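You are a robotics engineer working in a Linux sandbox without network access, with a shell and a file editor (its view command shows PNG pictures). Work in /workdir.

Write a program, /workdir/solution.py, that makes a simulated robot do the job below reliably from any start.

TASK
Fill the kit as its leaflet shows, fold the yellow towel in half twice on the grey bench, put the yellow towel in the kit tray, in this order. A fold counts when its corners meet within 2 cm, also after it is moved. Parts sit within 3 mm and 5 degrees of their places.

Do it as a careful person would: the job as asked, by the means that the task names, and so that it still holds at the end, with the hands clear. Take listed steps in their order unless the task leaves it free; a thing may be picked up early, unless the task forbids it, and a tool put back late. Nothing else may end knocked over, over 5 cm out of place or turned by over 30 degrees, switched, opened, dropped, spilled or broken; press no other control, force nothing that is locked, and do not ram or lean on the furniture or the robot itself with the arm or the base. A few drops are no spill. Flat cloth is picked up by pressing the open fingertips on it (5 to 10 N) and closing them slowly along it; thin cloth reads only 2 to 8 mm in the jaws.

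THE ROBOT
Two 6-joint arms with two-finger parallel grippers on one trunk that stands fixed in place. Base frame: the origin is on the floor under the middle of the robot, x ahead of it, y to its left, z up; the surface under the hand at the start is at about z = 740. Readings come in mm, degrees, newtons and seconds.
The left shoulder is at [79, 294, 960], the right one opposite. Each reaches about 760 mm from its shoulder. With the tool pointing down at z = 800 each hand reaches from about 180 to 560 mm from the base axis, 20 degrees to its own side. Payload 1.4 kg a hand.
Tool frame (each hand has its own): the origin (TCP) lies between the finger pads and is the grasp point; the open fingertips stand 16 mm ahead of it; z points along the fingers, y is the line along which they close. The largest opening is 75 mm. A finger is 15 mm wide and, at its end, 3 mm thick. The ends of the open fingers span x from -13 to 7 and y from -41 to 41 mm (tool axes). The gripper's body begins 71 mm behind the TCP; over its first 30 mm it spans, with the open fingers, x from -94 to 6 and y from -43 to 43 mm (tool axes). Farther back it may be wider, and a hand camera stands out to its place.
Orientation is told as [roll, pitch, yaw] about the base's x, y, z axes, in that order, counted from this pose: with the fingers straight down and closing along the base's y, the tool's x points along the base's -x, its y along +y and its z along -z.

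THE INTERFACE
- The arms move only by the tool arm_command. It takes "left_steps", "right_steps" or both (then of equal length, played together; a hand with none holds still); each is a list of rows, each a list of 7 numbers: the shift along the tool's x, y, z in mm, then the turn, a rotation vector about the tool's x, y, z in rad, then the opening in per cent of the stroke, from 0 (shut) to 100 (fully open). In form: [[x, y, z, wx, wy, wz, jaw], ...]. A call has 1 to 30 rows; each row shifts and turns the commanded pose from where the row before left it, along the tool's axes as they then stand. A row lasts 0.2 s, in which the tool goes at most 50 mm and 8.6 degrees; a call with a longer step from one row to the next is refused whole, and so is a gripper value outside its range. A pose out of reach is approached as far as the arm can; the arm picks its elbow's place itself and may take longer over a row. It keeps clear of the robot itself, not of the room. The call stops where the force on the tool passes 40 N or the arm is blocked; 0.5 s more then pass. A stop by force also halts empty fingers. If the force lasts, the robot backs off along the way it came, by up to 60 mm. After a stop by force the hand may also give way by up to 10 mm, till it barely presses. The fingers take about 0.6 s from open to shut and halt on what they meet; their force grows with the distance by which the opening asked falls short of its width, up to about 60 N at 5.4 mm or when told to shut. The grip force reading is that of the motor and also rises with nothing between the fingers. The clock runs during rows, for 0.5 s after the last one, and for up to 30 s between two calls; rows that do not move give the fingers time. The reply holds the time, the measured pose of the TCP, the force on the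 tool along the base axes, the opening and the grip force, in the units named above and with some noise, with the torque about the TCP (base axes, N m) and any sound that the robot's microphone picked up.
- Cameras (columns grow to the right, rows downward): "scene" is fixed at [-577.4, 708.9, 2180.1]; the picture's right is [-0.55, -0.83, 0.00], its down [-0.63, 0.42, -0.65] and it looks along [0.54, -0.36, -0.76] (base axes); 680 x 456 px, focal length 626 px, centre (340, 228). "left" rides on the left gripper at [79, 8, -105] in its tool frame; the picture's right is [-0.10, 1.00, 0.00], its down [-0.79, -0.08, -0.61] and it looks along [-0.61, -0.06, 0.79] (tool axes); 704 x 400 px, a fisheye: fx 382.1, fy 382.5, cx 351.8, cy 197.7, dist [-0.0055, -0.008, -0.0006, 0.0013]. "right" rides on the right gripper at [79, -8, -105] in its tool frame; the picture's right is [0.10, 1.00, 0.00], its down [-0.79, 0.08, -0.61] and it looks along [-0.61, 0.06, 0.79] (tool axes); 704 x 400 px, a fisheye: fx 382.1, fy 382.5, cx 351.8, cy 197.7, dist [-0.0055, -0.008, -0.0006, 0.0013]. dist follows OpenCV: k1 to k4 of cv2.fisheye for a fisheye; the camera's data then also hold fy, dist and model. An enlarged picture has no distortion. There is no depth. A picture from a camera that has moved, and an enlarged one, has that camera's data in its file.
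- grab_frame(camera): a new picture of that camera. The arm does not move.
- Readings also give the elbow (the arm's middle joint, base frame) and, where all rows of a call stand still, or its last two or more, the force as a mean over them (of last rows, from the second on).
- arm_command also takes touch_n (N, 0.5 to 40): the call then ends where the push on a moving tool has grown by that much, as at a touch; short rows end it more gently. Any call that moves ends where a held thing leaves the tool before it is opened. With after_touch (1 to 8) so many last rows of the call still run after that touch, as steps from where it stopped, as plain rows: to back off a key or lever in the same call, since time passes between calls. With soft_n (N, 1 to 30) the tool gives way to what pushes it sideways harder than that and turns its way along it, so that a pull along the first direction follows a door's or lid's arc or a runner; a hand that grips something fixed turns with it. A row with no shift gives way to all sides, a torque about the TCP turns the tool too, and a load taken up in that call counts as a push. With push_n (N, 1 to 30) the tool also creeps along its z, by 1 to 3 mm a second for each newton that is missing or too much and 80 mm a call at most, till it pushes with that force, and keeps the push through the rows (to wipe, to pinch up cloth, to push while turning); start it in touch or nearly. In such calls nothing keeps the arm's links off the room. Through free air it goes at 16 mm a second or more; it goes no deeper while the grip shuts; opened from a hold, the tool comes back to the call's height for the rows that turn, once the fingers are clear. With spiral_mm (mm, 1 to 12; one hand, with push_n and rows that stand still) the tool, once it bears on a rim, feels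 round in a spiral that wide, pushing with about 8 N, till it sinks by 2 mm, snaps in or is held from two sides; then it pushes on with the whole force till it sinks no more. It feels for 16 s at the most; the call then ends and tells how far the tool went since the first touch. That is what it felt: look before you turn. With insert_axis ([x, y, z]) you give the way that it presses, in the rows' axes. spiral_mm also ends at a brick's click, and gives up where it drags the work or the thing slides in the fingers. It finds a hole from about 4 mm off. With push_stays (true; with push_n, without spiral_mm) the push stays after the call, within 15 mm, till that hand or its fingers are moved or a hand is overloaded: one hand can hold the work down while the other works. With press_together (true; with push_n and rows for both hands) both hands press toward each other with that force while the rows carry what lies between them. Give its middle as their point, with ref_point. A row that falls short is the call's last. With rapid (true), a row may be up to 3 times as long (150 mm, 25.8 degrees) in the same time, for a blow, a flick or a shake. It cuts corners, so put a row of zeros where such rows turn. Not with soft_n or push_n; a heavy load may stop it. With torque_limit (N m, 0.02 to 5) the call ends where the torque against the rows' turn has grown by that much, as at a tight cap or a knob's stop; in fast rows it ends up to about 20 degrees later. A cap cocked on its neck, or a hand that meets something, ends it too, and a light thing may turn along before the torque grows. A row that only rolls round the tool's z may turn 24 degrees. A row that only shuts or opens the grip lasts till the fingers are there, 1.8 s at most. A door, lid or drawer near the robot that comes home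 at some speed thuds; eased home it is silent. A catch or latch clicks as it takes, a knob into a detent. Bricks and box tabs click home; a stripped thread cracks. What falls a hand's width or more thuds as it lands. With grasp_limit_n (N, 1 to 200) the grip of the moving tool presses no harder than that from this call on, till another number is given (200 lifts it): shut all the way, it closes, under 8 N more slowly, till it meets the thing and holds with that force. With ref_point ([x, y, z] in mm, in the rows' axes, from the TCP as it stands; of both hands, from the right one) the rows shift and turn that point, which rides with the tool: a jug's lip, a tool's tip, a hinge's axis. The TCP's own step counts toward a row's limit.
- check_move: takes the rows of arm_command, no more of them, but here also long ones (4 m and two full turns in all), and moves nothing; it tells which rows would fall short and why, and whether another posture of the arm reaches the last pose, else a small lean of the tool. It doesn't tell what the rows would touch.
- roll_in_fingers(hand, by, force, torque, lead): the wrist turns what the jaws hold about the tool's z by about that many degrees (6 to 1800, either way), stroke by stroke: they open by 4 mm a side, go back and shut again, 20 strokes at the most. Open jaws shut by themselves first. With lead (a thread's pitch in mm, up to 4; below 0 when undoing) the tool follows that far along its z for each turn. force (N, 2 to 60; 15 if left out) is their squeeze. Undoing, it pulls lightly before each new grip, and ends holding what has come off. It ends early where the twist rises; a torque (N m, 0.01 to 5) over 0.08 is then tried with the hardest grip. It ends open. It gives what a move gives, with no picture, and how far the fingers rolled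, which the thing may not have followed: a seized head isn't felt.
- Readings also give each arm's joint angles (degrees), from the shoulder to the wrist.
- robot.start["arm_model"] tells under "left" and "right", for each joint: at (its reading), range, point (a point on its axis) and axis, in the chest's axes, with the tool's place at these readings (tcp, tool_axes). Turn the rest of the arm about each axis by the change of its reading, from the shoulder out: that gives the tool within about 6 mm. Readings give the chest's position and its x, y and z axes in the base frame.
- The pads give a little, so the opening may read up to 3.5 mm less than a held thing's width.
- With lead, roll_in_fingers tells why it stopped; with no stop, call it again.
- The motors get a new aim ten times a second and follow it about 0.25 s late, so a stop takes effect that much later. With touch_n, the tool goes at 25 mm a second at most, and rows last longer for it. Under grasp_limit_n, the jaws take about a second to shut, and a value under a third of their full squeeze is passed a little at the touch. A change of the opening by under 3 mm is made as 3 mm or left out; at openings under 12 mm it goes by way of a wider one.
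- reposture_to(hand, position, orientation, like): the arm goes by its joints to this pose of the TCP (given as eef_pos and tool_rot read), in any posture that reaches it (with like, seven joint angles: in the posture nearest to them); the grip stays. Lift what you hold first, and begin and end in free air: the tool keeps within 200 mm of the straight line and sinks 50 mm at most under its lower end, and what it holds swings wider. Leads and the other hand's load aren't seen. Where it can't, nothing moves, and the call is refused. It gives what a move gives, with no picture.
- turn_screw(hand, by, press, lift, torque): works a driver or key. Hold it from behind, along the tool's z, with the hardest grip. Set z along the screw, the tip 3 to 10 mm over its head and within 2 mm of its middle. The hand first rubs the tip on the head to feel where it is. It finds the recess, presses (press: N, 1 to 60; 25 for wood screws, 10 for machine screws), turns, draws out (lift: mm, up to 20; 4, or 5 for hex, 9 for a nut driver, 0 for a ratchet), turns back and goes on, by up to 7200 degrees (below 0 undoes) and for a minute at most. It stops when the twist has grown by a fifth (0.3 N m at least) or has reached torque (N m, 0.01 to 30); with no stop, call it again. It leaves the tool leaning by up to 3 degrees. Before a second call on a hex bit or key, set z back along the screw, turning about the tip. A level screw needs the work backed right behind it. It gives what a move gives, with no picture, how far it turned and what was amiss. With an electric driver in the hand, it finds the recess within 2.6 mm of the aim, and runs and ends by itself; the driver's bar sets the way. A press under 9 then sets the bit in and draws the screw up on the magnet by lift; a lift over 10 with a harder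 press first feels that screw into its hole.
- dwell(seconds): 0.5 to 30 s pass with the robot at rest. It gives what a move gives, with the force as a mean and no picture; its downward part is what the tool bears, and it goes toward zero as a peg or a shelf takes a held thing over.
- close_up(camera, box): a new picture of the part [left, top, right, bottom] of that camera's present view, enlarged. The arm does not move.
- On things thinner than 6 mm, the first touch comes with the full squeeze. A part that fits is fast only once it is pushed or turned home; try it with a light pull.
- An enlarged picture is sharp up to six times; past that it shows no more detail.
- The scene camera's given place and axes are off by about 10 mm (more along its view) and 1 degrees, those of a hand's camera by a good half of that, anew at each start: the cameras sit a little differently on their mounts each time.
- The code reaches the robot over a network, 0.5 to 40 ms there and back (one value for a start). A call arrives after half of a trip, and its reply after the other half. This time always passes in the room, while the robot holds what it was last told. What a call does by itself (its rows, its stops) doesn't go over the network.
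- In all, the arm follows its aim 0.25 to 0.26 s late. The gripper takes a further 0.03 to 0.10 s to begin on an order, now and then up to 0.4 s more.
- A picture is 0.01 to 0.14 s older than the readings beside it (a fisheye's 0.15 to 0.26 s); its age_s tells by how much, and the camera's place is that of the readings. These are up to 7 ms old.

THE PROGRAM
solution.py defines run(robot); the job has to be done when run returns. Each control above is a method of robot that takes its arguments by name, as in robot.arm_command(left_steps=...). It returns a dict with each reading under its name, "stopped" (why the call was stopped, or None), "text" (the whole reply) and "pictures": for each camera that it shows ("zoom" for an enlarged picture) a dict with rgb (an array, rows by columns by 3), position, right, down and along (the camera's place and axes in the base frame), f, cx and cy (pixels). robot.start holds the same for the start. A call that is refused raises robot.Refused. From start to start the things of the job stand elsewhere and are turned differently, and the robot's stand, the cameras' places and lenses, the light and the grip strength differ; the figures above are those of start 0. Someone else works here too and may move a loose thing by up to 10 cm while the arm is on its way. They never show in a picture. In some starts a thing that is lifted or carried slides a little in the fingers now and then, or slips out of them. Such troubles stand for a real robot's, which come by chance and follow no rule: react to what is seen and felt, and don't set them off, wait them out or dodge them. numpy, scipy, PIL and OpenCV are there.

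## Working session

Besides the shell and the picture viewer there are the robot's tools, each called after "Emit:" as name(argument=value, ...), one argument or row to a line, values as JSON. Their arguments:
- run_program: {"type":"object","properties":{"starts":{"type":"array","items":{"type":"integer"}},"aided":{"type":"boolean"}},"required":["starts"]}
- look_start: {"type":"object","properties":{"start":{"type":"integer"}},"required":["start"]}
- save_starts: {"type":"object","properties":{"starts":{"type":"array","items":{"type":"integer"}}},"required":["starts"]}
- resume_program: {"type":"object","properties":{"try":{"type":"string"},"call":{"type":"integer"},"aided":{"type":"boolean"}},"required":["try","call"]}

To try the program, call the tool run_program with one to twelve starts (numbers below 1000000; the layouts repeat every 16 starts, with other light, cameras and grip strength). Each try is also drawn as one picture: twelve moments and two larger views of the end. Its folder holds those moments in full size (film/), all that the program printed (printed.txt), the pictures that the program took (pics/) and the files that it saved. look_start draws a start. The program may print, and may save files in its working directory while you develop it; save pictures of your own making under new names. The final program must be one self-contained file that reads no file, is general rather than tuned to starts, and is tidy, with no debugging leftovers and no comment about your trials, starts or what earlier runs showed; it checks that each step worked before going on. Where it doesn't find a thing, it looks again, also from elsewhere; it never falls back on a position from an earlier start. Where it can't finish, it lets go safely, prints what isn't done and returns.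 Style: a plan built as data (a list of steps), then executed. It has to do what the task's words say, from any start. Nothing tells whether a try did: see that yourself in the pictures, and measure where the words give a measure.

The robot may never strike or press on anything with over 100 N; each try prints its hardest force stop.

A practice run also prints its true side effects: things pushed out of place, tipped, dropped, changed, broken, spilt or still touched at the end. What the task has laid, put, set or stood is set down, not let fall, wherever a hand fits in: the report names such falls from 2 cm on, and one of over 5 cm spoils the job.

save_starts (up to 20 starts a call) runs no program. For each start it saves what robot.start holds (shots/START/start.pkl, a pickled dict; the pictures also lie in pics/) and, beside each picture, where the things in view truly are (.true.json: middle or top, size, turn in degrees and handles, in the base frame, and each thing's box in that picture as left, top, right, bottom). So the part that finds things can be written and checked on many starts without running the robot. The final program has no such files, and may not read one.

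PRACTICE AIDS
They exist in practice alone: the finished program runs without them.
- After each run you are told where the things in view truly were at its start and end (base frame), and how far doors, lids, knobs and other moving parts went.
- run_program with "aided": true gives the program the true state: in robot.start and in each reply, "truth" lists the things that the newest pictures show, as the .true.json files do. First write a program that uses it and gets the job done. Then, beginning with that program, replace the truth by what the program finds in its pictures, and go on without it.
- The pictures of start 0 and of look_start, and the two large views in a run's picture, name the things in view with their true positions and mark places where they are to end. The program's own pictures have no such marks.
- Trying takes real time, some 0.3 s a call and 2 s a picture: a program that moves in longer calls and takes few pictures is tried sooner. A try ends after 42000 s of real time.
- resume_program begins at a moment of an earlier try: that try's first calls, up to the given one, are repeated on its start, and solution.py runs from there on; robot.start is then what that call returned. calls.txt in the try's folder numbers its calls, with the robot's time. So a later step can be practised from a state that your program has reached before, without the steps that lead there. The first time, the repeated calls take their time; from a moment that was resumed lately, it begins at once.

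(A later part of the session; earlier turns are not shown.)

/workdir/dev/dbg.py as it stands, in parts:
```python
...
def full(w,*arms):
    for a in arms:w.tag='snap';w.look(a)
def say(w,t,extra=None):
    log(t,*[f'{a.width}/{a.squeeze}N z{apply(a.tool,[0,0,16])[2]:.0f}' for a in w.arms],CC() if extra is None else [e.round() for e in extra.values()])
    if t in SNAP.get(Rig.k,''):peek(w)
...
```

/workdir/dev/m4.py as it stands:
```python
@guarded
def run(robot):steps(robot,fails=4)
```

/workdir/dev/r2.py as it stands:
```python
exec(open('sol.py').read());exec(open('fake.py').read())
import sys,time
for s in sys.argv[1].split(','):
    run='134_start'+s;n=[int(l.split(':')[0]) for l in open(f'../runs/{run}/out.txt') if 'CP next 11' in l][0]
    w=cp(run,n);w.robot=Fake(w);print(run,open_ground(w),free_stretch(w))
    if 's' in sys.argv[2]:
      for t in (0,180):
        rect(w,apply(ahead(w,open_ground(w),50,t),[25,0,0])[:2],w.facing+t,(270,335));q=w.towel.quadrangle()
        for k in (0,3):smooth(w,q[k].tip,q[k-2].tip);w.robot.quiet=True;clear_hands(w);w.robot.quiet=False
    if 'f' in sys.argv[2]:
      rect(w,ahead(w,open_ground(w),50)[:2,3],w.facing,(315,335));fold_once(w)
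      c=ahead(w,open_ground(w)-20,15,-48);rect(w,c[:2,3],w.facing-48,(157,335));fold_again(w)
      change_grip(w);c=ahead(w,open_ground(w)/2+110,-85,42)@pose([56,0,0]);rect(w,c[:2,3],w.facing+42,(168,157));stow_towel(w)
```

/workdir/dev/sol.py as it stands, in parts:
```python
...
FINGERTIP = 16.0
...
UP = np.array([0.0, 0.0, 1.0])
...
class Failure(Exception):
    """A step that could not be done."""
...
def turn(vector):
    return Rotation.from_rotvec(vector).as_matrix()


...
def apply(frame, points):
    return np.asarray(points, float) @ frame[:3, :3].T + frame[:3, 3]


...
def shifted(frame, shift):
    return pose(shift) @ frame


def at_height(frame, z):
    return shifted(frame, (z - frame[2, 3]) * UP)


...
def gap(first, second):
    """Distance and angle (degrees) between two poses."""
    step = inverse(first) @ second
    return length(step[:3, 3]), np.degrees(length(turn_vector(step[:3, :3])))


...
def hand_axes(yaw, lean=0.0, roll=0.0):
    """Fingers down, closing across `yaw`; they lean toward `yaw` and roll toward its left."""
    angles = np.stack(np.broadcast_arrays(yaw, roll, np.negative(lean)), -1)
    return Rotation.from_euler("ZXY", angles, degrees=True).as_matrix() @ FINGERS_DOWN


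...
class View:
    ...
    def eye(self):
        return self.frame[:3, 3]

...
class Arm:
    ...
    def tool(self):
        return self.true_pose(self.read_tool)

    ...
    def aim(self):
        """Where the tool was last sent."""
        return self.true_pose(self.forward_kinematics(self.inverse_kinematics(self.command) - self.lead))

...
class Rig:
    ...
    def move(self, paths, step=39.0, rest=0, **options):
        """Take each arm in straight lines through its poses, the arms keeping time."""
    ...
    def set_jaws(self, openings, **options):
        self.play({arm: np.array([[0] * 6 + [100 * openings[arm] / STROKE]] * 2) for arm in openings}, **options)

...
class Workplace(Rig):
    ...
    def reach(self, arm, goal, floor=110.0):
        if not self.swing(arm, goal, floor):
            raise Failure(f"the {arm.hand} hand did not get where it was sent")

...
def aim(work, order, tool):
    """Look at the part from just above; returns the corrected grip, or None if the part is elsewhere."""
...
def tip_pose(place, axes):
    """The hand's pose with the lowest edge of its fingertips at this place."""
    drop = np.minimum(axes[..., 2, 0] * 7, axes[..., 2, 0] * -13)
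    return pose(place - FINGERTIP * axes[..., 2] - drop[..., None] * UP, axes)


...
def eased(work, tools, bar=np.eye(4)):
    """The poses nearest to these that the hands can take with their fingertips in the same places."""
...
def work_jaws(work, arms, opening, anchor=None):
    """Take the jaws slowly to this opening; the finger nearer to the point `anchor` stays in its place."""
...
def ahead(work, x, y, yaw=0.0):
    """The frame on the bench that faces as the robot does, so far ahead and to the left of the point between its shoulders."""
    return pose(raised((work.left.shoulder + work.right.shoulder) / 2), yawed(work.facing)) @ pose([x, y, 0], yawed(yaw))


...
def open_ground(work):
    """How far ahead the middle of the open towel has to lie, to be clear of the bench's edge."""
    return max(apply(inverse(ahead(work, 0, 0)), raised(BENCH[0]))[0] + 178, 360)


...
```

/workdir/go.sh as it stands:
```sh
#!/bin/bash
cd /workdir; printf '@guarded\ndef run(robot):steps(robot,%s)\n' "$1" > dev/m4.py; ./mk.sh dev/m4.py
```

```bash
cd /workdir && ./ed <<'EOF'
h=F('h')
h.rep('''    work.move({arm: [at_height(arm.aim, 90)] for arm in tools}, step=20)
''','''    work.move({arm: [tool] for arm, tool in eased(work, {arm: at_height(arm.tool, 90) for arm in tools}).items()}, step=20)
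''')
EOF
./go.sh 'fails=4'; cd dev; python3 r2.py 1 f | cut -c1-110;  python3 r2.py 7,6 f | cut -c1-110 | grep -E 'rm -|sl -|apart (-|[0-9] |1[0-9] )|F[12]|^13|Error|Fail'
```

```text
134_start1 360 (255, 550)
27 apart 283 | [ 13 295  81] (-90, 0) sl 14 rm 10 | [-213 -570  204] (-65, 0) sl 13 rm 10
29 apart 292 | [ 13 295  81] (-90, 0) sl 35 rm 10 | [  16 -190   82] (-270, 9) sl 13 rm 10
8 apart 38 | [ 16 174  54] (-90, 0) sl 36 rm 10 | [ 16 -70  55] (90, 9) sl 39 rm 10
4 apart 39 | [ 14 175   8] (-90, 0) sl 39 rm 10 | [ 14 -71   9] (90, 9) sl 42 rm 10
2 apart 39 | [ 13 175  -3] (-90, 0) sl 45 rm 7 | [ 14 -71  -2] (90, 9) sl 48 rm 7
6 apart 39 | [ 13 175  -3] (-90, 0) sl 46 rm 7 | [ 14 -71  -2] (90, 9) sl 49 rm 7
13 apart 39 | [ 13 175  -3] (-90, 0) sl 46 rm 7 | [ 14 -71  -2] (90, 9) sl 49 rm 7
pinch ('r', 4) ('l', 4)
F1 [('r', 90, 9), ('l', -90, 0)] ['', ''] 
13 apart 43 | [ 15 178 166] (-90, 0) sl 15 rm 8 | [ 15 -74 166] (90, 9) sl 18 rm 7
14 apart 46 | [205  72 144] (-111, 0) sl 12 rm 10 | [ 120 -164  148] (69, 8) sl 8 rm 6
-- hung
24 apart 37 | [ -8 151   6] (-110, 0) sl 26 rm 8 | [-93 -88   6] (70, 6) sl 13 rm 4
-- laid
10 apart 22 | [ 39 160   9] (-139, -6) sl 10 rm 4 | [-148   -8    8] (39, 1) sl 48 rm -5
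-- turned
2 apart 42 | [ 39 160   9] (-139, -6) sl 10 rm 4 | [-148   -8    8] (39, 1) sl 50 rm 9
4 apart 48 | [ 11 187  33] (-138, 0) sl 7 rm 5 | [-173   19   34] (40, 1) sl 34 rm 4
16 apart 71 | [ 47 215 109] (-130, -1) sl 4 rm 2 | [-203  -11  113] (36, -1) sl 31 rm 2
2 apart 130 | [ 47 215 109] (-130, -1) sl 8 rm 6 | [-203  -11  113] (36, -1) sl 31 rm 8
-- free
F2 71 [('l', -48, 30), ('r', -48, -24)]
25 apart 130 | [ 47 215 109] (-130, -1) sl 8 rm 6 | [-213 -570  207] (-65, 0) sl 13 rm 10
20 apart 405 | [-47  64  85] (-48, 30) sl 8 rm 6 | [-213 -570  207] (-65, 0) sl 13 rm 10
3 apart 406 | [-47  64  55] (-48, 30) sl 50 rm 10 | [-213 -570  207] (-65, 0) sl 13 rm 10
4 apart 410 | [-47  65  12] (-48, 30) sl 47 rm 10 | [-213 -570  207] (-65, 0) sl 13 rm 10
2 apart 416 | [-47  65   1] (-48, 30) sl 47 rm 7 | [-213 -570  207] (-65, 0) sl 13 rm 10
8 apart 417 | [-53  69  -3] (-48, 28) sl 47 rm 3 | [-213 -570  207] (-65, 0) sl 13 rm 10
15 apart 417 | [-53  69  -3] (-48, 28) sl 47 rm 3 | [-213 -570  207] (-65, 0) sl 13 rm 10
pinch ('l', 4)
14 apart 413 | [-66  88  69] (-48, 30) sl 43 rm 3 | [-213 -570  207] (-65, 0) sl 13 rm 10
tent  
24 apart 85 | [-66  88  69] (-48, 30) sl 43 rm 10 | [ 60 -49 107] (-48, -19) sl 13 rm 10
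11 apart 39 | [-66  88  69] (-48, 30) sl 43 rm 10 | [ 9  1 19] (-48, -24) sl 15 rm 10
17 apart 39 | [-66  88  69] (-48, 30) sl 43 rm 10 | [ 9  1 19] (-48, -24) sl 26 rm 10
pinch ('r', 4)
ridge 4 ['', ''] 
10 apart 39 | [-66  89 167] (-48, 30) sl 42 rm 10 | [ 12  -1 167] (-48, -24) sl 16 rm 10
11 apart 43 | [ 75 113 149] (-47, 30) sl 50 rm 10 | [156  23 149] (-47, -18) sl 20 rm 10
-- hung
24 apart 39 | [-94 -39  11] (-48, 34) sl 50 rm 4 | [ -13 -127   11] (-47, -13) sl 19 rm 5
-- laid
5 apart 27 | [-92 -38  14] (-48, 24) sl 56 rm 10 | [ -13 -127   11] (-47, -13) sl 49 rm 6
9 apart 26 | [-92 -38  14] (-48, 24) sl 66 rm 10 | [  -1 -116   21] (-48, -13) sl 50 rm 2
14 apart 19 | [-92 -38  14] (-48, 24) sl 66 rm 10 | [-46 -70  19] (-48, -13) sl 42 rm -2
-- slid
2 apart 26 | [-92 -38  14] (-48, 24) sl 66 rm 10 | [-46 -70  19] (-48, -13) sl 42 rm 4
12 apart 12 | [-135    8  126] (-48, 24) sl 56 rm 10 | [-46 -70  19] (-48, -13) sl 42 rm 4
2 apart 59 | [-135    8  126] (-48, 24) sl 56 rm 10 | [-46 -70  19] (-48, -13) sl 42 rm 4
-- alone
25 apart 59 | [-221  575  204] (65, 0) sl 11 rm 9 | [-46 -70  19] (-48, -13) sl 42 rm 4
9 apart 446 | [-221  575  204] (65, 0) sl 11 rm 9 | [-58 -81   6] (-48, -14) sl 39 rm 2
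pinch ('r', 4)
middle [58.9 -4.3]
18 apart 443 | [-221  575  204] (65, 0) sl 11 rm 9 | [ 54 -96  35] (-1, -14) sl 13 rm 10
-- turned
28 apart 526 | [-221  575  204] (65, 0) sl 11 rm 9 | [  52 -358   29] (3, -7) sl 10 rm 8
6 apart 592 | [-221  575  204] (65, 0) sl 11 rm 9 | [  50 -367   30] (3, -7) sl 11 rm 9
11 apart 585 | [-221  575  204] (65, 0) sl 11 rm 9 | [  48 -425   87] (1, -9) sl 10 rm 8
-- out
134_start7 412.73986182384186 (np.float64(284.73986182384186), 550)
13 apart 38 | [-20 170  -3] (89, 0) sl 15 rm 7 | [-22 -74  -4] (89, 0) sl 33 rm 6
F1 [('r', 89, 0), ('l', 89, 0)] ['', ''] 
13 apart 37 | [-19 173 166] (89, 0) sl 15 rm 7 | [-22 -75 166] (89, 0) sl 17 rm 6
13 apart 36 | [147  64 148] (69, 0) sl 17 rm 10 | [  60 -167  148] (69, 0) sl 17 rm 10
F2 76 [('l', -49, 45), ('r', -49, -12)]
11 apart 33 | [-100   85   70] (-49, 45) sl 38 rm 10 | [-22  -1  23] (-49, -12) sl -6 rm -8
7 apart -7 | [-153  -40   14] (-48, 24) sl 52 rm 10 | [ -76 -129    8] (-49, -12) sl 54 rm 6
9 apart -6 | [-153  -40   14] (-48, 24) sl 71 rm 10 | [ -87 -141   10] (-49, -12) sl 55 rm -3
14 apart -11 | [-153  -40   14] (-48, 24) sl 71 rm 10 | [-129  -93   10] (-49, -12) sl 46 rm -2
2 apart -7 | [-153  -40   14] (-48, 24) sl 71 rm 10 | [-129  -93   10] (-49, -12) sl 46 rm 10
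12 apart -11 | [-196    6  126] (-49, 24) sl 59 rm 10 | [-129  -93   10] (-49, -12) sl 46 rm 10
134_start6 381.40846591634204 (255, 550)
13 apart 36 | [-16 372  -3] (89, 0) sl 17 rm 7 | [-19 127  -3] (89, 0) sl 38 rm 7
F1 [('r', 89, 0), ('l', 89, 0)] ['', ''] 
13 apart 40 | [-15 374 166] (89, 0) sl 15 rm 6 | [-18 124 164] (89, 0) sl 8 rm 6
F2 72 [('l', -49, 27), ('r', -49, -27)]
15 apart 9 | [-134  160   19] (-49, 24) sl 68 rm 10 | [-112  112   10] (-48, -26) sl 54 rm 9
2 apart 10 | [-134  160   19] (-49, 24) sl 68 rm 10 | [-112  112   10] (-48, -26) sl 58 rm 9
12 apart 6 | [-177  207  126] (-49, 24) sl 55 rm 10 | [-112  112   10] (-48, -26) sl 58 rm 9
```

```bash
cd /workdir && ./ed <<'EOF'
i=F('i')
i.rep("ahead(work, open_ground(work) - 20, 15, -48)","ahead(work, 0.75 * open_ground(work) + 85, 10, -48)")
i.sub("    work.reach(right, eased(work, {right: shifted(tools[right], 85","    full(work, right)\n    clamp",'''    high, low = (eased(work, {right: shifted(tools[right], z * UP + x * crease[:3, 0])})[right] for x, z in ((70, 85), (20, 50)))
    work.reach(right, high, 120)
    work.move({right: [low, tools[right]]}, step=12, rest=1)
''')
i.rep('''    work.move({left: [tip_pose(end + 4 * UP, hand_axes(work.towel_trailing - 90, 24))]}, step=8)
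''','''    work.move({left: [tip_pose(end + 4 * UP, turn(bar[:3, :3] @ np.radians([-10, 25, 0])) @ left.aim[:3, :3])]}, step=8)
''')
i.rep("depth / 2 - 30, 225, 14, 40)","depth / 2 - 30, 225, 14, 45)")
EOF
./go.sh 'fails=4,snaps={14:"hung laid"}'; cd dev; sed -i 's/open_ground(w)-20,15/.75*open_ground(w)+85,10/' r2.py; python3 r2.py 1,7,6 f | cut -c1-110 | grep -E 'rm -|sl -|apart (-|[0-9] |1[0-9] )|F[12]|^134|Error|Fail'
```

```text
134_start1 360 (255, 550)
F1 [('r', 90, 9), ('l', -90, 0)] ['', ''] 
10 apart 31 | [ 53 155   7] (-138, 0) sl 5 rm 3 | [-133  -13    8] (39, 1) sl 46 rm -5
12 apart 57 | [ 62 210 109] (-130, -1) sl 4 rm 2 | [-190  -15  113] (42, 9) sl 43 rm -0
F2 71 [('l', -48, 30), ('r', -48, -24)]
14 apart 38 | [-92 -38  20] (-47, 47) sl 39 rm 10 | [-47 -70  20] (-48, -13) sl 38 rm -4
12 apart 36 | [-134    7  129] (-47, 47) sl 31 rm -12 | [-47 -70  20] (-48, -13) sl 38 rm 2
134_start7 412.73986182384186 (np.float64(284.73986182384186), 550)
F1 [('r', 89, 0), ('l', 89, 0)] ['', ''] 
F2 76 [('l', -49, 45), ('r', -49, -12)]
9 apart 45 | [-153  -41   20] (-43, 46) sl 46 rm 8 | [ -87 -141   10] (-48, -12) sl 56 rm -4
14 apart -15 | [-153  -41   20] (-43, 46) sl 46 rm 8 | [-129  -93   10] (-48, -12) sl 48 rm -3
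2 apart -15 | [-153  -41   20] (-43, 46) sl 46 rm 8 | [-129  -93   10] (-48, -12) sl 48 rm 10
12 apart -11 | [-195    6  128] (-44, 45) sl 38 rm -2 | [-129  -93   10] (-48, -12) sl 48 rm 10
134_start6 381.40846591634204 (255, 550)
F1 [('r', 89, 0), ('l', 89, 0)] ['', ''] 
F2 72 [('l', -49, 24), ('r', -49, -30)]
15 apart 7 | [-134  161   19] (-45, 34) sl 56 rm 10 | [-113  112   10] (-49, -29) sl 47 rm 6
2 apart 7 | [-134  161   19] (-45, 34) sl 56 rm 10 | [-113  112   10] (-49, -29) sl 57 rm 6
12 apart 9 | [-177  207  127] (-46, 33) sl 50 rm 9 | [-113  112   10] (-49, -29) sl 57 rm 6
```

```bash
cd /workdir && ./ed <<'EOF'
i=F('i')
i.sub("    along, end = bar[:3, 1], apply(left.aim","    work.set_jaws({left: 0})",'''    along = bar[:3, 1]
    work_jaws(work, [right], 32, right.tool[:3, 3] - 100 * UP)
    distance = (apply(left.aim, FINGERTIP * UP) - apply(right.aim, FINGERTIP * UP)) @ along + 16 - work.towel_size[1] / 2
    glide(work, [{left: left.aim, right: shifted(right.aim, distance * along)}], 5, 1, bar)
    say(work, 'slid')
    work.set_jaws({left: 24})
    glide(work, [{left: shifted(left.aim, x * along + z * UP)} for x, z in ((40, 8), (80, 110))], 12)
''')
i.sub("    high, low = (eased(work","    full(work, right)\n    clamp",'''    high, *low = ({right: shifted(tools[right], z * UP + x * crease[:3, 0])} for x, z in ((70, 85), (20, 50), (0, 0)))
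    work.reach(right, eased(work, high)[right], 120)
    glide(work, low, 12, 1)
''')
h=F('h')
h.rep('''def pinches(work''','''def glide(work, stations, step, rest=0, bar=np.eye(4)):
    """Take the fingertips through these sets of poses, the hands turning only as far as they must."""
    stations = [eased(work, tools, bar) for tools in stations]
    work.move({arm: [tools[arm] for tools in stations] for arm in stations[0]}, step, rest)
    if max(gap(arm.tool, tool)[0] for arm, tool in stations[-1].items()) > 35:
        raise Failure("the hands did not get where they were sent")


def pinches(work''')
h.sub("        stations = [eased(self.work, {arm: frame @ hand","    def widen",'''        glide(self.work, [{arm: frame @ hand for arm, hand in self.hands.items()} for frame in frames], step, rest, frames[-1])
        self.frame = frames[-1]

''')
h.rep('''    work.move({arm: [tool] for arm, tool in eased(work, {arm: at_height(arm.tool, 90) for arm in tools}).items()}, step=20)
''','''    glide(work, [{arm: at_height(arm.tool, 90) for arm in tools}], 20)
''')
EOF
./go.sh 'fails=4,snaps={14:"hung laid"}'; cd dev; python3 r2.py 1,7,6 f | cut -c1-110 | grep -E -B1 'slid|rm -[5-9]|sl -|apart (-|[0-9] |1[0-9] )|^134|Error|Fail'
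```

```text
134_start1 360 (255, 550)
--
-- laid
10 apart 31 | [ 53 155   7] (-138, 0) sl 5 rm 3 | [-133  -13    8] (39, 1) sl 46 rm -5
--
13 apart 24 | [-92 -38  11] (-49, 38) sl 49 rm 9 | [-42 -75  20] (-48, -13) sl 39 rm -4
-- slid
2 apart 39 | [-92 -38  11] (-49, 38) sl 49 rm 10 | [-42 -75  20] (-48, -13) sl 39 rm 6
14 apart 42 | [-148   23  119] (-49, 37) sl 37 rm -7 | [-42 -75  20] (-48, -13) sl 39 rm 6
--
-- out
134_start7 412.73986182384186 (np.float64(284.73986182384186), 550)
--
13 apart 25 | [-155  -42    7] (-48, 29) sl 48 rm 6 | [-125  -97    8] (-48, -12) sl 44 rm -2
-- slid
2 apart 38 | [-155  -42    7] (-48, 29) sl 48 rm 6 | [-125  -97    8] (-48, -12) sl 44 rm 10
13 apart 5 | [-208   21  119] (-48, 29) sl 46 rm -11 | [-125  -97    8] (-48, -12) sl 44 rm 10
--
-- out
134_start6 381.40846591634204 (255, 550)
--
13 apart 33 | [-136  159    8] (-49, 21) sl 55 rm 8 | [-107  104    8] (-48, -30) sl 26 rm 4
-- slid
```

```bash
cd /workdir && ./ed <<'EOF'
i=F('i')
i.rep("[{left: shifted(left.aim, x * along + z * UP)} for x, z in ((40, 8), (80, 110))], 12)","[{left: shifted(left.aim, x * along + z * UP)} for x, z in ((35, 15), (50, 60), (70, 110))], 12, 0, bar)")
EOF
./go.sh 'fails=4,snaps={14:"hung laid"}'
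```

```text
(no output)
```

Emit:
run_program(
  starts=[0,1,3,4,6,7,10,11,12,13,14,15],
  aided=true,
)

```text
start 0: the program ran to its end; ended at 1260 s after 507 calls; force stops 0; side effects: none; picture: runs/138_start0/film.png
truly, at the start (base frame, mm): red plum stamp middle [372.0, -189.0, 760.0], turned 6.0 degrees; blue wave stamp middle [398.0, -303.0, 760.0], turned 167.0 degrees; green pine stamp middle [606.0, -168.0, 760.0], turned 37.0 degrees; purple iris stamp middle [316.0, -292.0, 760.0], turned 147.0 degrees; red ink jar middle [464.0, -340.0, 760.0], turned 137.0 degrees; blue ink jar middle [444.0, -231.0, 760.0], turned 59.0 degrees; green ink jar middle [509.0, -223.0, 760.0], turned 87.0 degrees; yellow towel middle [476.0, 320.0, 761.0], its own corners [[503.0, 335.0, 741.0], [512.0, 238.0, 748.0], [498.0, 262.0, 789.0], [377.0, 364.0, 741.0]], 28% lying open; grey bench top [585.0, 180.0, 740.0], turned 90.0 degrees; kit tray top [499.0, -5.0, 745.0], turned 90.0 degrees; kit tray middle [445.0, -5.0, 753.0], turned -90.0 degrees
truly, at the end (base frame, mm): red plum stamp middle [315.0, -237.0, 765.0], turned -90.0 degrees; blue wave stamp middle [315.0, -289.0, 765.0], turned -90.0 degrees; green pine stamp middle [314.0, -341.0, 765.0], turned -90.0 degrees; purple iris stamp middle [313.0, -394.0, 765.0], turned -90.0 degrees; red ink jar middle [366.0, -252.0, 765.0], turned 135.0 degrees; blue ink jar middle [366.0, -316.0, 765.0], turned 161.0 degrees; green ink jar middle [364.0, -380.0, 765.0], turned 69.0 degrees; yellow towel middle [421.0, 49.0, 741.0], its own corners [[589.0, 185.0, 741.0], [579.0, -122.0, 742.0], [262.0, -92.0, 741.0], [261.0, 217.0, 741.0]], 92% lying open; grey bench top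 [585.0, 180.0, 740.0], turned 90.0 degrees; kit tray top [504.0, -317.0, 745.0], turned 90.0 degrees; kit leaflet middle [786.0, 47.0, 873.0], turned -83.0 degrees; kit tray middle [450.0, -317.0, 753.0], turned -90.0 degrees

start 1: the program ran to its end; ended at 1163 s after 477 calls; force stops 0; side effects: none; picture: runs/138_start1/film.png
truly, at the start (base frame, mm): red plum stamp middle [551.0, -199.0, 760.0], turned -67.0 degrees; blue wave stamp middle [334.0, -167.0, 760.0], turned 156.0 degrees; green pine stamp middle [480.0, -362.0, 760.0], turned -59.0 degrees; purple iris stamp middle [310.0, -283.0, 760.0], turned 82.0 degrees; red ink jar middle [302.0, -226.0, 760.0], turned -63.0 degrees; blue ink jar middle [540.0, -277.0, 760.0], turned -150.0 degrees; green ink jar middle [447.0, -282.0, 760.0], turned 86.0 degrees; yellow towel middle [399.0, 375.0, 759.0], its own corners [[425.0, 394.0, 741.0], [435.0, 286.0, 743.0], [425.0, 311.0, 793.0], [273.0, 464.0, 741.0]], 28% lying open; grey bench top [535.0, 180.0, 740.0], turned 90.0 degrees; kit tray top [449.0, -5.0, 745.0], turned 90.0 degrees; kit tray middle [395.0, -5.0, 753.0], turned -90.0 degrees
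truly, at the end (base frame, mm): red plum stamp middle [264.0, -234.0, 765.0], turned -91.0 degrees; blue wave stamp middle [263.0, -286.0, 765.0], turned -91.0 degrees; green pine stamp middle [261.0, -339.0, 765.0], turned -92.0 degrees; purple iris stamp middle [259.0, -392.0, 765.0], turned -91.0 degrees; red ink jar middle [313.0, -251.0, 765.0], turned 10.0 degrees; blue ink jar middle [312.0, -315.0, 765.0], turned -46.0 degrees; green ink jar middle [310.0, -378.0, 765.0], turned -171.0 degrees; yellow towel middle [425.0, 53.0, 742.0], its own corners [[587.0, -114.0, 741.0], [287.0, -108.0, 742.0], [264.0, 220.0, 750.0], [575.0, 202.0, 747.0]], 90% lying open; grey bench top [535.0, 180.0, 740.0], turned 90.0 degrees; kit tray top [452.0, -317.0, 745.0], turned 89.0 degrees; kit tray middle [398.0, -316.0, 753.0], turned -91.0 degrees

start 3: the program ran to its end; ended at 1183 s after 487 calls; force stops 0; side effects: none; picture: runs/138_start3/film.png
truly, at the start (base frame, mm): red plum stamp middle [469.0, -462.0, 760.0], turned 153.0 degrees; blue wave stamp middle [343.0, -427.0, 760.0], turned -110.0 degrees; green pine stamp middle [434.0, -355.0, 760.0], turned -116.0 degrees; purple iris stamp middle [275.0, -371.0, 760.0], turned -157.0 degrees; red ink jar middle [602.0, -404.0, 760.0], turned 125.0 degrees; blue ink jar middle [350.0, -339.0, 760.0], turned 105.0 degrees; green ink jar middle [608.0, -285.0, 760.0], turned 156.0 degrees; yellow towel middle [365.0, 190.0, 760.0], its own corners [[384.0, 218.0, 741.0], [400.0, 116.0, 745.0], [392.0, 127.0, 783.0], [249.0, 248.0, 741.0]], 27% lying open; grey bench top [535.0, 30.0, 740.0], turned 90.0 degrees; kit tray top [449.0, -155.0, 745.0], turned 90.0 degrees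; kit tray middle [395.0, -155.0, 753.0], turned -90.0 degrees
truly, at the end (base frame, mm): red plum stamp middle [265.0, -316.0, 765.0], turned -91.0 degrees; blue wave stamp middle [264.0, -368.0, 765.0], turned -91.0 degrees; green pine stamp middle [263.0, -420.0, 765.0], turned -91.0 degrees; purple iris stamp middle [261.0, -472.0, 765.0], turned -91.0 degrees; red ink jar middle [314.0, -331.0, 765.0], turned -102.0 degrees; blue ink jar middle [314.0, -394.0, 765.0], turned 12.0 degrees; green ink jar middle [312.0, -459.0, 765.0], turned -87.0 degrees; yellow towel middle [431.0, 60.0, 742.0], its own corners [[600.0, -94.0, 741.0], [308.0, -109.0, 746.0], [257.0, 217.0, 742.0], [566.0, 218.0, 741.0]], 90% lying open; grey bench top [535.0, 30.0, 740.0], turned 90.0 degrees; kit tray top [453.0, -397.0, 745.0], turned 89.0 degrees; kit tray middle [399.0, -396.0, 753.0], turned -91.0 degrees; kit leaflet middle [741.0, -22.0, 873.0], turned -97.0 degrees

start 4: the program ran to its end; ended at 711 s after 322 calls; force stops 0; side effects: kit towel on the floor; picture: runs/138_start4/film.png
truly, at the start (base frame, mm): red plum stamp middle [222.0, -255.0, 760.0], turned -29.0 degrees; blue wave stamp middle [512.0, -288.0, 760.0], turned -136.0 degrees; green pine stamp middle [409.0, -389.0, 760.0], turned -167.0 degrees; purple iris stamp middle [223.0, -311.0, 760.0], turned 173.0 degrees; red ink jar middle [353.0, -318.0, 760.0], turned -147.0 degrees; blue ink jar middle [319.0, -389.0, 760.0], turned -154.0 degrees; green ink jar middle [565.0, -317.0, 760.0], turned -4.0 degrees; yellow towel middle [437.0, 305.0, 761.0], its own corners [[471.0, 307.0, 741.0], [433.0, 221.0, 749.0], [431.0, 230.0, 781.0], [374.0, 445.0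, 741.0]], 29% lying open; grey bench top [535.0, 80.0, 740.0], turned 90.0 degrees; kit tray top [449.0, -105.0, 745.0], turned 90.0 degrees; kit tray middle [395.0, -105.0, 753.0], turned -90.0 degrees
truly, at the end (base frame, mm): red plum stamp middle [264.0, -311.0, 765.0], turned -91.0 degrees; blue wave stamp middle [263.0, -363.0, 765.0], turned -92.0 degrees; green pine stamp middle [262.0, -415.0, 765.0], turned -91.0 degrees; purple iris stamp middle [261.0, -468.0, 765.0], turned -91.0 degrees; red ink jar middle [315.0, -326.0, 765.0], turned -145.0 degrees; blue ink jar middle [313.0, -389.0, 765.0], turned -80.0 degrees; green ink jar middle [313.0, -454.0, 765.0], turned 85.0 degrees; yellow towel middle [193.0, 67.0, 42.0], its own corners [[194.0, -149.0, 44.0], [229.0, 25.0, 49.0], [127.0, 270.0, 1.0], [313.0, 115.0, 1.0]], 38% lying open; grey bench top [535.0, 80.0, 740.0], turned 90.0 degrees; kit tray top [452.0, -392.0, 745.0], turned 89.0 degrees; kit tray middle [398.0, -391.0, 753.0], turned -91.0 degrees; kit leaflet middle [736.0, -17.0, 873.0], turned -90.0 degrees

start 6: the program ran to its end; ended at 1053 s after 442 calls; force stops 0; side effects: none; picture: runs/138_start6/film.png
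truly, at the start (base frame, mm): red plum stamp middle [323.0, -384.0, 760.0], turned 69.0 degrees; blue wave stamp middle [600.0, -374.0, 760.0], turned -72.0 degrees; green pine stamp middle [373.0, -404.0, 760.0], turned 176.0 degrees; purple iris stamp middle [329.0, -480.0, 760.0], turned 167.0 degrees; red ink jar middle [482.0, -445.0, 760.0], turned 16.0 degrees; blue ink jar middle [387.0, -516.0, 760.0], turned 17.0 degrees; green ink jar middle [554.0, -443.0, 760.0], turned 67.0 degrees; yellow towel middle [415.0, 136.0, 760.0], its own corners [[443.0, 154.0, 741.0], [408.0, 50.0, 752.0], [431.0, 61.0, 792.0], [341.0, 261.0, 741.0]], 26% lying open; grey bench top [585.0, -20.0, 740.0], turned 90.0 degrees; kit tray top [499.0, -205.0, 745.0], turned 90.0 degrees; kit tray middle [445.0, -205.0, 753.0], turned -90.0 degrees
truly, at the end (base frame, mm): red plum stamp middle [312.0, -323.0, 765.0], turned -90.0 degrees; blue wave stamp middle [312.0, -375.0, 765.0], turned -90.0 degrees; green pine stamp middle [311.0, -427.0, 765.0], turned -90.0 degrees; purple iris stamp middle [311.0, -480.0, 765.0], turned -91.0 degrees; red ink jar middle [363.0, -337.0, 765.0], turned -76.0 degrees; blue ink jar middle [362.0, -401.0, 765.0], turned -12.0 degrees; green ink jar middle [362.0, -467.0, 765.0], turned -23.0 degrees; yellow towel middle [428.0, 45.0, 742.0], its own corners [[593.0, -121.0, 741.0], [286.0, -114.0, 743.0], [259.0, 202.0, 745.0], [564.0, 213.0, 741.0]], 93% lying open; kit tray top [501.0, -402.0, 745.0], turned 90.0 degrees; kit tray middle [447.0, -402.0, 753.0], turned -90.0 degrees

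start 7: the program ran to its end; ended at 1239 s after 501 calls; force stops 0; side effects: none; picture: runs/138_start7/film.png
truly, at the start (base frame, mm): red plum stamp middle [451.0, -370.0, 760.0], turned 154.0 degrees; blue wave stamp middle [568.0, -199.0, 760.0], turned -55.0 degrees; green pine stamp middle [654.0, -255.0, 760.0], turned 27.0 degrees; purple iris stamp middle [410.0, -156.0, 760.0], turned -72.0 degrees; red ink jar middle [733.0, -232.0, 760.0], turned -146.0 degrees; blue ink jar middle [547.0, -281.0, 760.0], turned 126.0 degrees; green ink jar middle [435.0, -262.0, 760.0], turned 105.0 degrees; yellow towel middle [435.0, 380.0, 759.0], its own corners [[459.0, 392.0, 741.0], [424.0, 289.0, 741.0], [448.0, 324.0, 782.0], [360.0, 477.0, 741.0]], 24% lying open; grey bench top [635.0, 180.0, 740.0], turned 90.0 degrees; kit tray top [549.0, -5.0, 745.0], turned 90.0 degrees; kit tray middle [495.0, -5.0, 753.0], turned -90.0 degrees
truly, at the end (base frame, mm): red plum stamp middle [364.0, -240.0, 765.0], turned -90.0 degrees; blue wave stamp middle [364.0, -292.0, 765.0], turned -90.0 degrees; green pine stamp middle [363.0, -344.0, 765.0], turned -90.0 degrees; purple iris stamp middle [362.0, -397.0, 765.0], turned -90.0 degrees; red ink jar middle [415.0, -254.0, 765.0], turned -147.0 degrees; blue ink jar middle [414.0, -319.0, 765.0], turned 20.0 degrees; green ink jar middle [413.0, -383.0, 765.0], turned -166.0 degrees; yellow towel middle [448.0, 48.0, 742.0], its own corners [[600.0, 197.0, 748.0], [616.0, -106.0, 749.0], [305.0, -110.0, 742.0], [274.0, 202.0, 739.0]], 92% lying open; grey bench top [635.0, 180.0, 740.0], turned 90.0 degrees; kit tray top [553.0, -319.0, 745.0], turned 90.0 degrees; kit tray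 middle [499.0, -319.0, 753.0], turned -90.0 degrees

start 10: the program ran to its end; ended at 1373 s after 662 calls; force stops 0; side effects: none; picture: runs/138_start10/film.png
truly, at the start (base frame, mm): red plum stamp middle [310.0, -403.0, 760.0], turned -28.0 degrees; blue wave stamp middle [598.0, -376.0, 760.0], turned -109.0 degrees; green pine stamp middle [544.0, -471.0, 760.0], turned -115.0 degrees; purple iris stamp middle [427.0, -497.0, 760.0], turned 57.0 degrees; red ink jar middle [487.0, -341.0, 760.0], turned 179.0 degrees; blue ink jar middle [467.0, -406.0, 760.0], turned -47.0 degrees; green ink jar middle [683.0, -385.0, 760.0], turned 134.0 degrees; yellow towel middle [446.0, 258.0, 761.0], its own corners [[474.0, 273.0, 741.0], [459.0, 171.0, 755.0], [434.0, 174.0, 765.0], [379.0, 389.0, 741.0]], 27% lying open; grey bench top [585.0, 30.0, 740.0], turned 90.0 degrees; kit tray top [499.0, -155.0, 745.0], turned 90.0 degrees; kit tray middle [445.0, -155.0, 753.0], turned -90.0 degrees
truly, at the end (base frame, mm): red plum stamp middle [313.0, -319.0, 765.0], turned -180.0 degrees; blue wave stamp middle [313.0, -370.0, 765.0], turned 0.0 degrees; green pine stamp middle [313.0, -422.0, 765.0], turned -89.0 degrees; purple iris stamp middle [313.0, -475.0, 765.0], turned -89.0 degrees; red ink jar middle [364.0, -333.0, 765.0], turned -165.0 degrees; blue ink jar middle [364.0, -396.0, 765.0], turned -3.0 degrees; green ink jar middle [364.0, -460.0, 765.0], turned 118.0 degrees; yellow towel middle [422.0, 65.0, 742.0], its own corners [[610.0, -72.0, 743.0], [315.0, -118.0, 741.0], [230.0, 201.0, 743.0], [536.0, 241.0, 741.0]], 91% lying open; grey bench top [585.0, 30.0, 740.0], turned 90.0 degrees; kit tray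 top [503.0, -396.0, 745.0], turned 90.0 degrees; kit tray middle [449.0, -396.0, 753.0], turned -90.0 degrees; kit leaflet middle [728.0, -120.0, 873.0], turned -89.0 degrees

start 11: the program ran to its end; ended at 1389 s after 549 calls; force stops 0; side effects: none; picture: runs/138_start11/film.png
truly, at the start (base frame, mm): red plum stamp middle [572.0, -308.0, 760.0], turned -174.0 degrees; blue wave stamp middle [640.0, -223.0, 760.0], turned 39.0 degrees; green pine stamp middle [423.0, -368.0, 760.0], turned 5.0 degrees; purple iris stamp middle [440.0, -276.0, 760.0], turned 77.0 degrees; red ink jar middle [359.0, -236.0, 760.0], turned 89.0 degrees; blue ink jar middle [669.0, -369.0, 760.0], turned 170.0 degrees; green ink jar middle [510.0, -262.0, 760.0], turned -135.0 degrees; yellow towel middle [484.0, 264.0, 761.0], its own corners [[507.0, 295.0, 741.0], [512.0, 177.0, 745.0], [497.0, 196.0, 800.0], [373.0, 349.0, 741.0]], 26% lying open; grey bench top [635.0, 130.0, 740.0], turned 90.0 degrees; kit tray top [549.0, -55.0, 745.0], turned 90.0 degrees; kit tray middle [495.0, -55.0, 753.0], turned -90.0 degrees
truly, at the end (base frame, mm): red plum stamp middle [361.0, -289.0, 765.0], turned -90.0 degrees; blue wave stamp middle [361.0, -341.0, 765.0], turned -91.0 degrees; green pine stamp middle [360.0, -393.0, 765.0], turned -91.0 degrees; purple iris stamp middle [360.0, -446.0, 765.0], turned -91.0 degrees; red ink jar middle [412.0, -304.0, 765.0], turned 120.0 degrees; blue ink jar middle [411.0, -368.0, 765.0], turned 169.0 degrees; green ink jar middle [411.0, -431.0, 765.0], turned -30.0 degrees; yellow towel middle [459.0, 53.0, 742.0], its own corners [[651.0, -74.0, 747.0], [359.0, -136.0, 746.0], [265.0, 180.0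, 733.0], [570.0, 235.0, 741.0]], 91% lying open; grey bench top [635.0, 130.0, 740.0], turned 90.0 degrees; kit tray top [551.0, -369.0, 745.0], turned 90.0 degrees; kit tray middle [497.0, -368.0, 753.0], turned -90.0 degrees

start 12: the program ran to its end; ended at 1038 s after 430 calls; force stops 0; side effects: none; picture: runs/138_start12/film.png
truly, at the start (base frame, mm): red plum stamp middle [544.0, -384.0, 760.0], turned -145.0 degrees; blue wave stamp middle [236.0, -366.0, 760.0], turned -152.0 degrees; green pine stamp middle [437.0, -390.0, 760.0], turned 10.0 degrees; purple iris stamp middle [486.0, -334.0, 760.0], turned -20.0 degrees; red ink jar middle [313.0, -261.0, 760.0], turned 162.0 degrees; blue ink jar middle [334.0, -370.0, 760.0], turned -70.0 degrees; green ink jar middle [480.0, -277.0, 760.0], turned 2.0 degrees; yellow towel middle [368.0, 324.0, 759.0], its own corners [[394.0, 341.0, 741.0], [380.0, 239.0, 746.0], [397.0, 271.0, 793.0], [275.0, 432.0, 741.0]], 26% lying open; grey bench top [535.0, 80.0, 740.0], turned 90.0 degrees; kit tray top [449.0, -105.0, 745.0], turned 90.0 degrees; kit tray middle [395.0, -105.0, 753.0], turned -90.0 degrees
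truly, at the end (base frame, mm): red plum stamp middle [267.0, -319.0, 765.0], turned -91.0 degrees; blue wave stamp middle [266.0, -371.0, 765.0], turned -91.0 degrees; green pine stamp middle [265.0, -423.0, 765.0], turned -91.0 degrees; purple iris stamp middle [264.0, -476.0, 765.0], turned -91.0 degrees; red ink jar middle [318.0, -334.0, 765.0], turned 56.0 degrees; blue ink jar middle [317.0, -398.0, 765.0], turned -41.0 degrees; green ink jar middle [316.0, -463.0, 765.0], turned -75.0 degrees; yellow towel middle [435.0, 38.0, 742.0], its own corners [[602.0, -124.0, 743.0], [302.0, -129.0, 741.0], [261.0, 189.0, 741.0], [565.0, 209.0, 745.0]], 92% lying open; grey bench top [535.0, 80.0, 740.0], turned 90.0 degrees; kit tray top [456.0, -400.0, 745.0], turned 89.0 degrees; kit tray middle [402.0, -399.0, 753.0], turned -91.0 degrees

start 13: the program ran to its end; ended at 1344 s after 549 calls; force stops 0; side effects: none; picture: runs/138_start13/film.png
truly, at the start (base frame, mm): red plum stamp middle [718.0, -157.0, 760.0], turned -113.0 degrees; blue wave stamp middle [350.0, -208.0, 760.0], turned 11.0 degrees; green pine stamp middle [687.0, -241.0, 760.0], turned -31.0 degrees; purple iris stamp middle [463.0, -267.0, 760.0], turned -54.0 degrees; red ink jar middle [565.0, -260.0, 760.0], turned 40.0 degrees; blue ink jar middle [496.0, -368.0, 760.0], turned 31.0 degrees; green ink jar middle [362.0, -284.0, 760.0], turned -12.0 degrees; yellow towel middle [428.0, 282.0, 761.0], its own corners [[457.0, 287.0, 741.0], [433.0, 188.0, 755.0], [425.0, 210.0, 794.0], [332.0, 401.0, 741.0]], 28% lying open; grey bench top [585.0, 130.0, 740.0], turned 90.0 degrees; kit tray top [499.0, -55.0, 745.0], turned 90.0 degrees; kit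 tray middle [445.0, -55.0, 753.0], turned -90.0 degrees
truly, at the end (base frame, mm): red plum stamp middle [315.0, -289.0, 765.0], turned -91.0 degrees; blue wave stamp middle [315.0, -341.0, 765.0], turned -91.0 degrees; green pine stamp middle [313.0, -393.0, 765.0], turned -91.0 degrees; purple iris stamp middle [312.0, -446.0, 765.0], turned -91.0 degrees; red ink jar middle [366.0, -305.0, 765.0], turned -67.0 degrees; blue ink jar middle [365.0, -368.0, 765.0], turned 74.0 degrees; green ink jar middle [363.0, -433.0, 765.0], turned -119.0 degrees; yellow towel middle [434.0, 99.0, 742.0], its own corners [[604.0, 239.0, 743.0], [589.0, -70.0, 742.0], [276.0, -48.0, 741.0], [277.0, 263.0, 741.0]], 95% lying open; grey bench top [585.0, 130.0, 740.0], turned 90.0 degrees; kit tray top [503.0, -371.0, 745.0], turned 89.0 degrees; kit tray middle [449.0, -370.0, 753.0], turned -91.0 degrees

start 14: the program ran to its end; ended at 1145 s after 483 calls; force stops 0; side effects: none; picture: runs/138_start14/film.png
truly, at the start (base frame, mm): red plum stamp middle [508.0, -364.0, 760.0], turned 20.0 degrees; blue wave stamp middle [716.0, -202.0, 760.0], turned -113.0 degrees; green pine stamp middle [366.0, -326.0, 760.0], turned -123.0 degrees; purple iris stamp middle [332.0, -246.0, 760.0], turned 19.0 degrees; red ink jar middle [454.0, -298.0, 760.0], turned 61.0 degrees; blue ink jar middle [425.0, -220.0, 760.0], turned 34.0 degrees; green ink jar middle [284.0, -323.0, 760.0], turned 16.0 degrees; yellow towel middle [472.0, 237.0, 761.0], its own corners [[501.0, 253.0, 742.0], [480.0, 156.0, 746.0], [487.0, 171.0, 790.0], [400.0, 325.0, 741.0]], 25% lying open; grey bench top [585.0, 130.0, 740.0], turned 90.0 degrees; kit tray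 top [499.0, -55.0, 745.0], turned 90.0 degrees; kit tray middle [445.0, -55.0, 753.0], turned -90.0 degrees
truly, at the end (base frame, mm): red plum stamp middle [312.0, -286.0, 765.0], turned -91.0 degrees; blue wave stamp middle [312.0, -338.0, 765.0], turned -92.0 degrees; green pine stamp middle [311.0, -390.0, 765.0], turned -91.0 degrees; purple iris stamp middle [310.0, -442.0, 765.0], turned -91.0 degrees; red ink jar middle [363.0, -301.0, 765.0], turned 91.0 degrees; blue ink jar middle [363.0, -365.0, 765.0], turned 48.0 degrees; green ink jar middle [361.0, -428.0, 765.0], turned -31.0 degrees; yellow towel middle [440.0, 47.0, 742.0], its own corners [[618.0, -103.0, 741.0], [314.0, -126.0, 744.0], [261.0, 195.0, 741.0], [556.0, 225.0, 748.0]], 92% lying open; grey bench top [585.0, 130.0, 740.0], turned 90.0 degrees; kit tray top [502.0, -367.0, 745.0], turned 89.0 degrees; kit leaflet middle [743.0, 60.0, 873.0], turned -88.0 degrees; kit tray middle [448.0, -366.0, 753.0], turned -91.0 degrees

start 15: the program ran to its end; ended at 1324 s after 546 calls; force stops 0; side effects: none; picture: runs/138_start15/film.png
truly, at the start (base frame, mm): red plum stamp middle [614.0, -334.0, 760.0], turned -79.0 degrees; blue wave stamp middle [350.0, -277.0, 760.0], turned 97.0 degrees; green pine stamp middle [711.0, -236.0, 760.0], turned -129.0 degrees; purple iris stamp middle [368.0, -354.0, 760.0], turned -96.0 degrees; red ink jar middle [537.0, -265.0, 760.0], turned 67.0 degrees; blue ink jar middle [427.0, -309.0, 760.0], turned 27.0 degrees; green ink jar middle [475.0, -469.0, 760.0], turned 50.0 degrees; yellow towel middle [439.0, 262.0, 761.0], its own corners [[463.0, 266.0, 741.0], [458.0, 172.0, 743.0], [462.0, 208.0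, 787.0], [337.0, 334.0, 741.0]], 27% lying open; grey bench top [635.0, 80.0, 740.0], turned 90.0 degrees; kit tray top [549.0, -105.0, 745.0], turned 90.0 degrees; kit tray middle [495.0, -105.0, 753.0], turned -90.0 degrees
truly, at the end (base frame, mm): red plum stamp middle [368.0, -316.0, 765.0], turned -91.0 degrees; blue wave stamp middle [367.0, -368.0, 765.0], turned -90.0 degrees; green pine stamp middle [366.0, -420.0, 765.0], turned -91.0 degrees; purple iris stamp middle [365.0, -473.0, 765.0], turned -91.0 degrees; red ink jar middle [418.0, -330.0, 765.0], turned 22.0 degrees; blue ink jar middle [417.0, -395.0, 765.0], turned -49.0 degrees; green ink jar middle [417.0, -459.0, 765.0], turned 64.0 degrees; yellow towel middle [479.0, 56.0, 742.0], its own corners [[637.0, -117.0, 742.0], [330.0, -97.0, 744.0], [319.0, 223.0, 741.0], [625.0, 216.0, 741.0]], 93% lying open; kit tray top [557.0, -397.0, 745.0], turned 89.0 degrees; kit tray middle [503.0, -396.0, 753.0], turned -91.0 degrees
```

```bash
cd /workdir; python3 sm.py '^138'
```

```text
138_start0 .25 T .41 H214 .47 H209 .72 H205 .74 S302x296/25 S315x299/12 <<313:the towel does not lie flat>> .9 H222 .89 S319x296/20 S317x296/15 <<375:the towel does not lie flat>> .91 x H238 .76 S291x290/24 S315x296/19 <<442:the towel does not lie flat>> .9 H230 .84 S287x279/32 S317x290/17 <<506:the towel does not lie flat>> t1956
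138_start1 .28 T .44 H210 .81 H277 .86 S298x321/16 S291x316/15 <<278:the towel does not lie flat>> .9 x H247 .75 S259x333/20 S294x312/18 <<348:the towel does not lie flat>> .9 x H245 .79 S302x333/28 S296x320/15 <<417:the towel does not lie flat>> .91 H236 .87 S301x317/15 S292x311/17 <<476:the towel does not lie flat>> t1765
138_start10 <<147:every stamp went into its pocket>> Rb Rb Rb Rb Rb Rb Rb .28 T .5 H223 .75 S299x315/14 S289x315/14 <<540:the towel does not lie flat>> .89 H249 .79 S297x319/18 S295x318/16 <<600:the towel does not lie flat>> .91 H250 .87 S299x319/21 S292x312/18 <<661:the towel does not lie flat>> t1667
138_start11 .28 T .46 H265 .42 H238 .64 x H181 .78 H252 .73 S271x326/21 S282x315/20 <<344:the towel does not lie flat>> .86 H251 .72 S297x315/40 S286x317/37 <<413:the towel does not lie flat>> .84 H276 .78 S294x318/20 S292x310/24 <<477:the towel does not lie flat>> .9 x H236 .82 S298x316/16 S288x315/18 <<548:the towel does not lie flat>> t2289
138_start12 .26 T .52 H221 .8 S297x317/22 S291x316/18 <<246:the towel does not lie flat>> .89 H243 .83 S305x319/20 S295x313/20 <<307:the towel does not lie flat>> .91 H240 .83 S294x329/26 S297x312/20 <<365:the towel does not lie flat>> .9 H258 .88 S303x323/21 S297x331/23 <<429:the towel does not lie flat>> t1499
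138_start13 .27 T .45 H270 .77 H198 .73 Rb S308x297/25 S310x302/16 <<333:the towel does not lie flat>> .89 H235 .77 S260x260/50 S303x300/29 <<388:the towel does not lie flat>> .83 x H231 .76 S280x287/34 S307x301/11 <<450:the towel does not lie flat>> .87 x H228 .66 x H235 .72 S306x293/50 S328x307/18 <<548:the towel does not lie flat>> t2217
138_start14 .24 T .47 H261 .54 H224 .83 S301x320/14 S293x310/24 <<298:the towel does not lie flat>> .89 H251 .8 S303x325/17 S297x334/32 <<359:the towel does not lie flat>> .9 H241 .87 S299x315/15 S293x332/22 <<424:the towel does not lie flat>> .89 H252 .81 S301x317/21 S299x320/20 <<482:the towel does not lie flat>> t1680
138_start15 .25 T .55 H217 .7 x H243 .72 H242 .78 S297x321/24 S288x316/19 <<362:the towel does not lie flat>> .86 H243 .82 S303x322/15 S294x313/20 <<421:the towel does not lie flat>> .89 H236 .76 S297x320/18 S289x313/15 <<485:the towel does not lie flat>> .88 H246 .83 S301x317/15 S297x316/18 <<545:the towel does not lie flat>> t2097
138_start3 .27 T .58 H269 .75 H238 .79 S293x319/17 S295x325/17 <<293:the towel does not lie flat>> .89 H249 .77 S298x313/17 S288x305/20 <<356:the towel does not lie flat>> .88 x H249 .81 S298x318/15 S296x311/21 <<423:the towel does not lie flat>> .89 H252 .82 S295x314/21 S288x311/21 <<486:the towel does not lie flat>> t1845
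138_start4 .29 T .52 H216 .68 x H186 STOP@240: Ra <<240:not get where they were sent>> Rb R <<268:towel is nowhere to be seen>> <<295:towel is nowhere to be seen>> <<321:towel is nowhere to be seen>> t1231
138_start6 .25 T .63 H214 .83 S299x320/18 S294x314/16 <<253:the towel does not lie flat>> .9 H247 .77 S274x326/11 S280x314/20 <<312:the towel does not lie flat>> .85 x H253 .84 S299x313/25 S285x316/20 <<377:the towel does not lie flat>> .86 H260 .85 S299x319/12 S298x327/21 <<441:the towel does not lie flat>> t1639
138_start7 .23 T .32 H210 .57 H212 .86 S314x293/18 S317x301/15 <<299:the towel does not lie flat>> .92 H229 .77 S286x315/31 S304x300/12 <<356:the towel does not lie flat>> .86 H248 .79 S310x291/34 S317x296/17 <<419:the towel does not lie flat>> .91 H182 .69 H240 .74 S279x287/42 S301x301/15 <<500:the towel does not lie flat>> t1940
```

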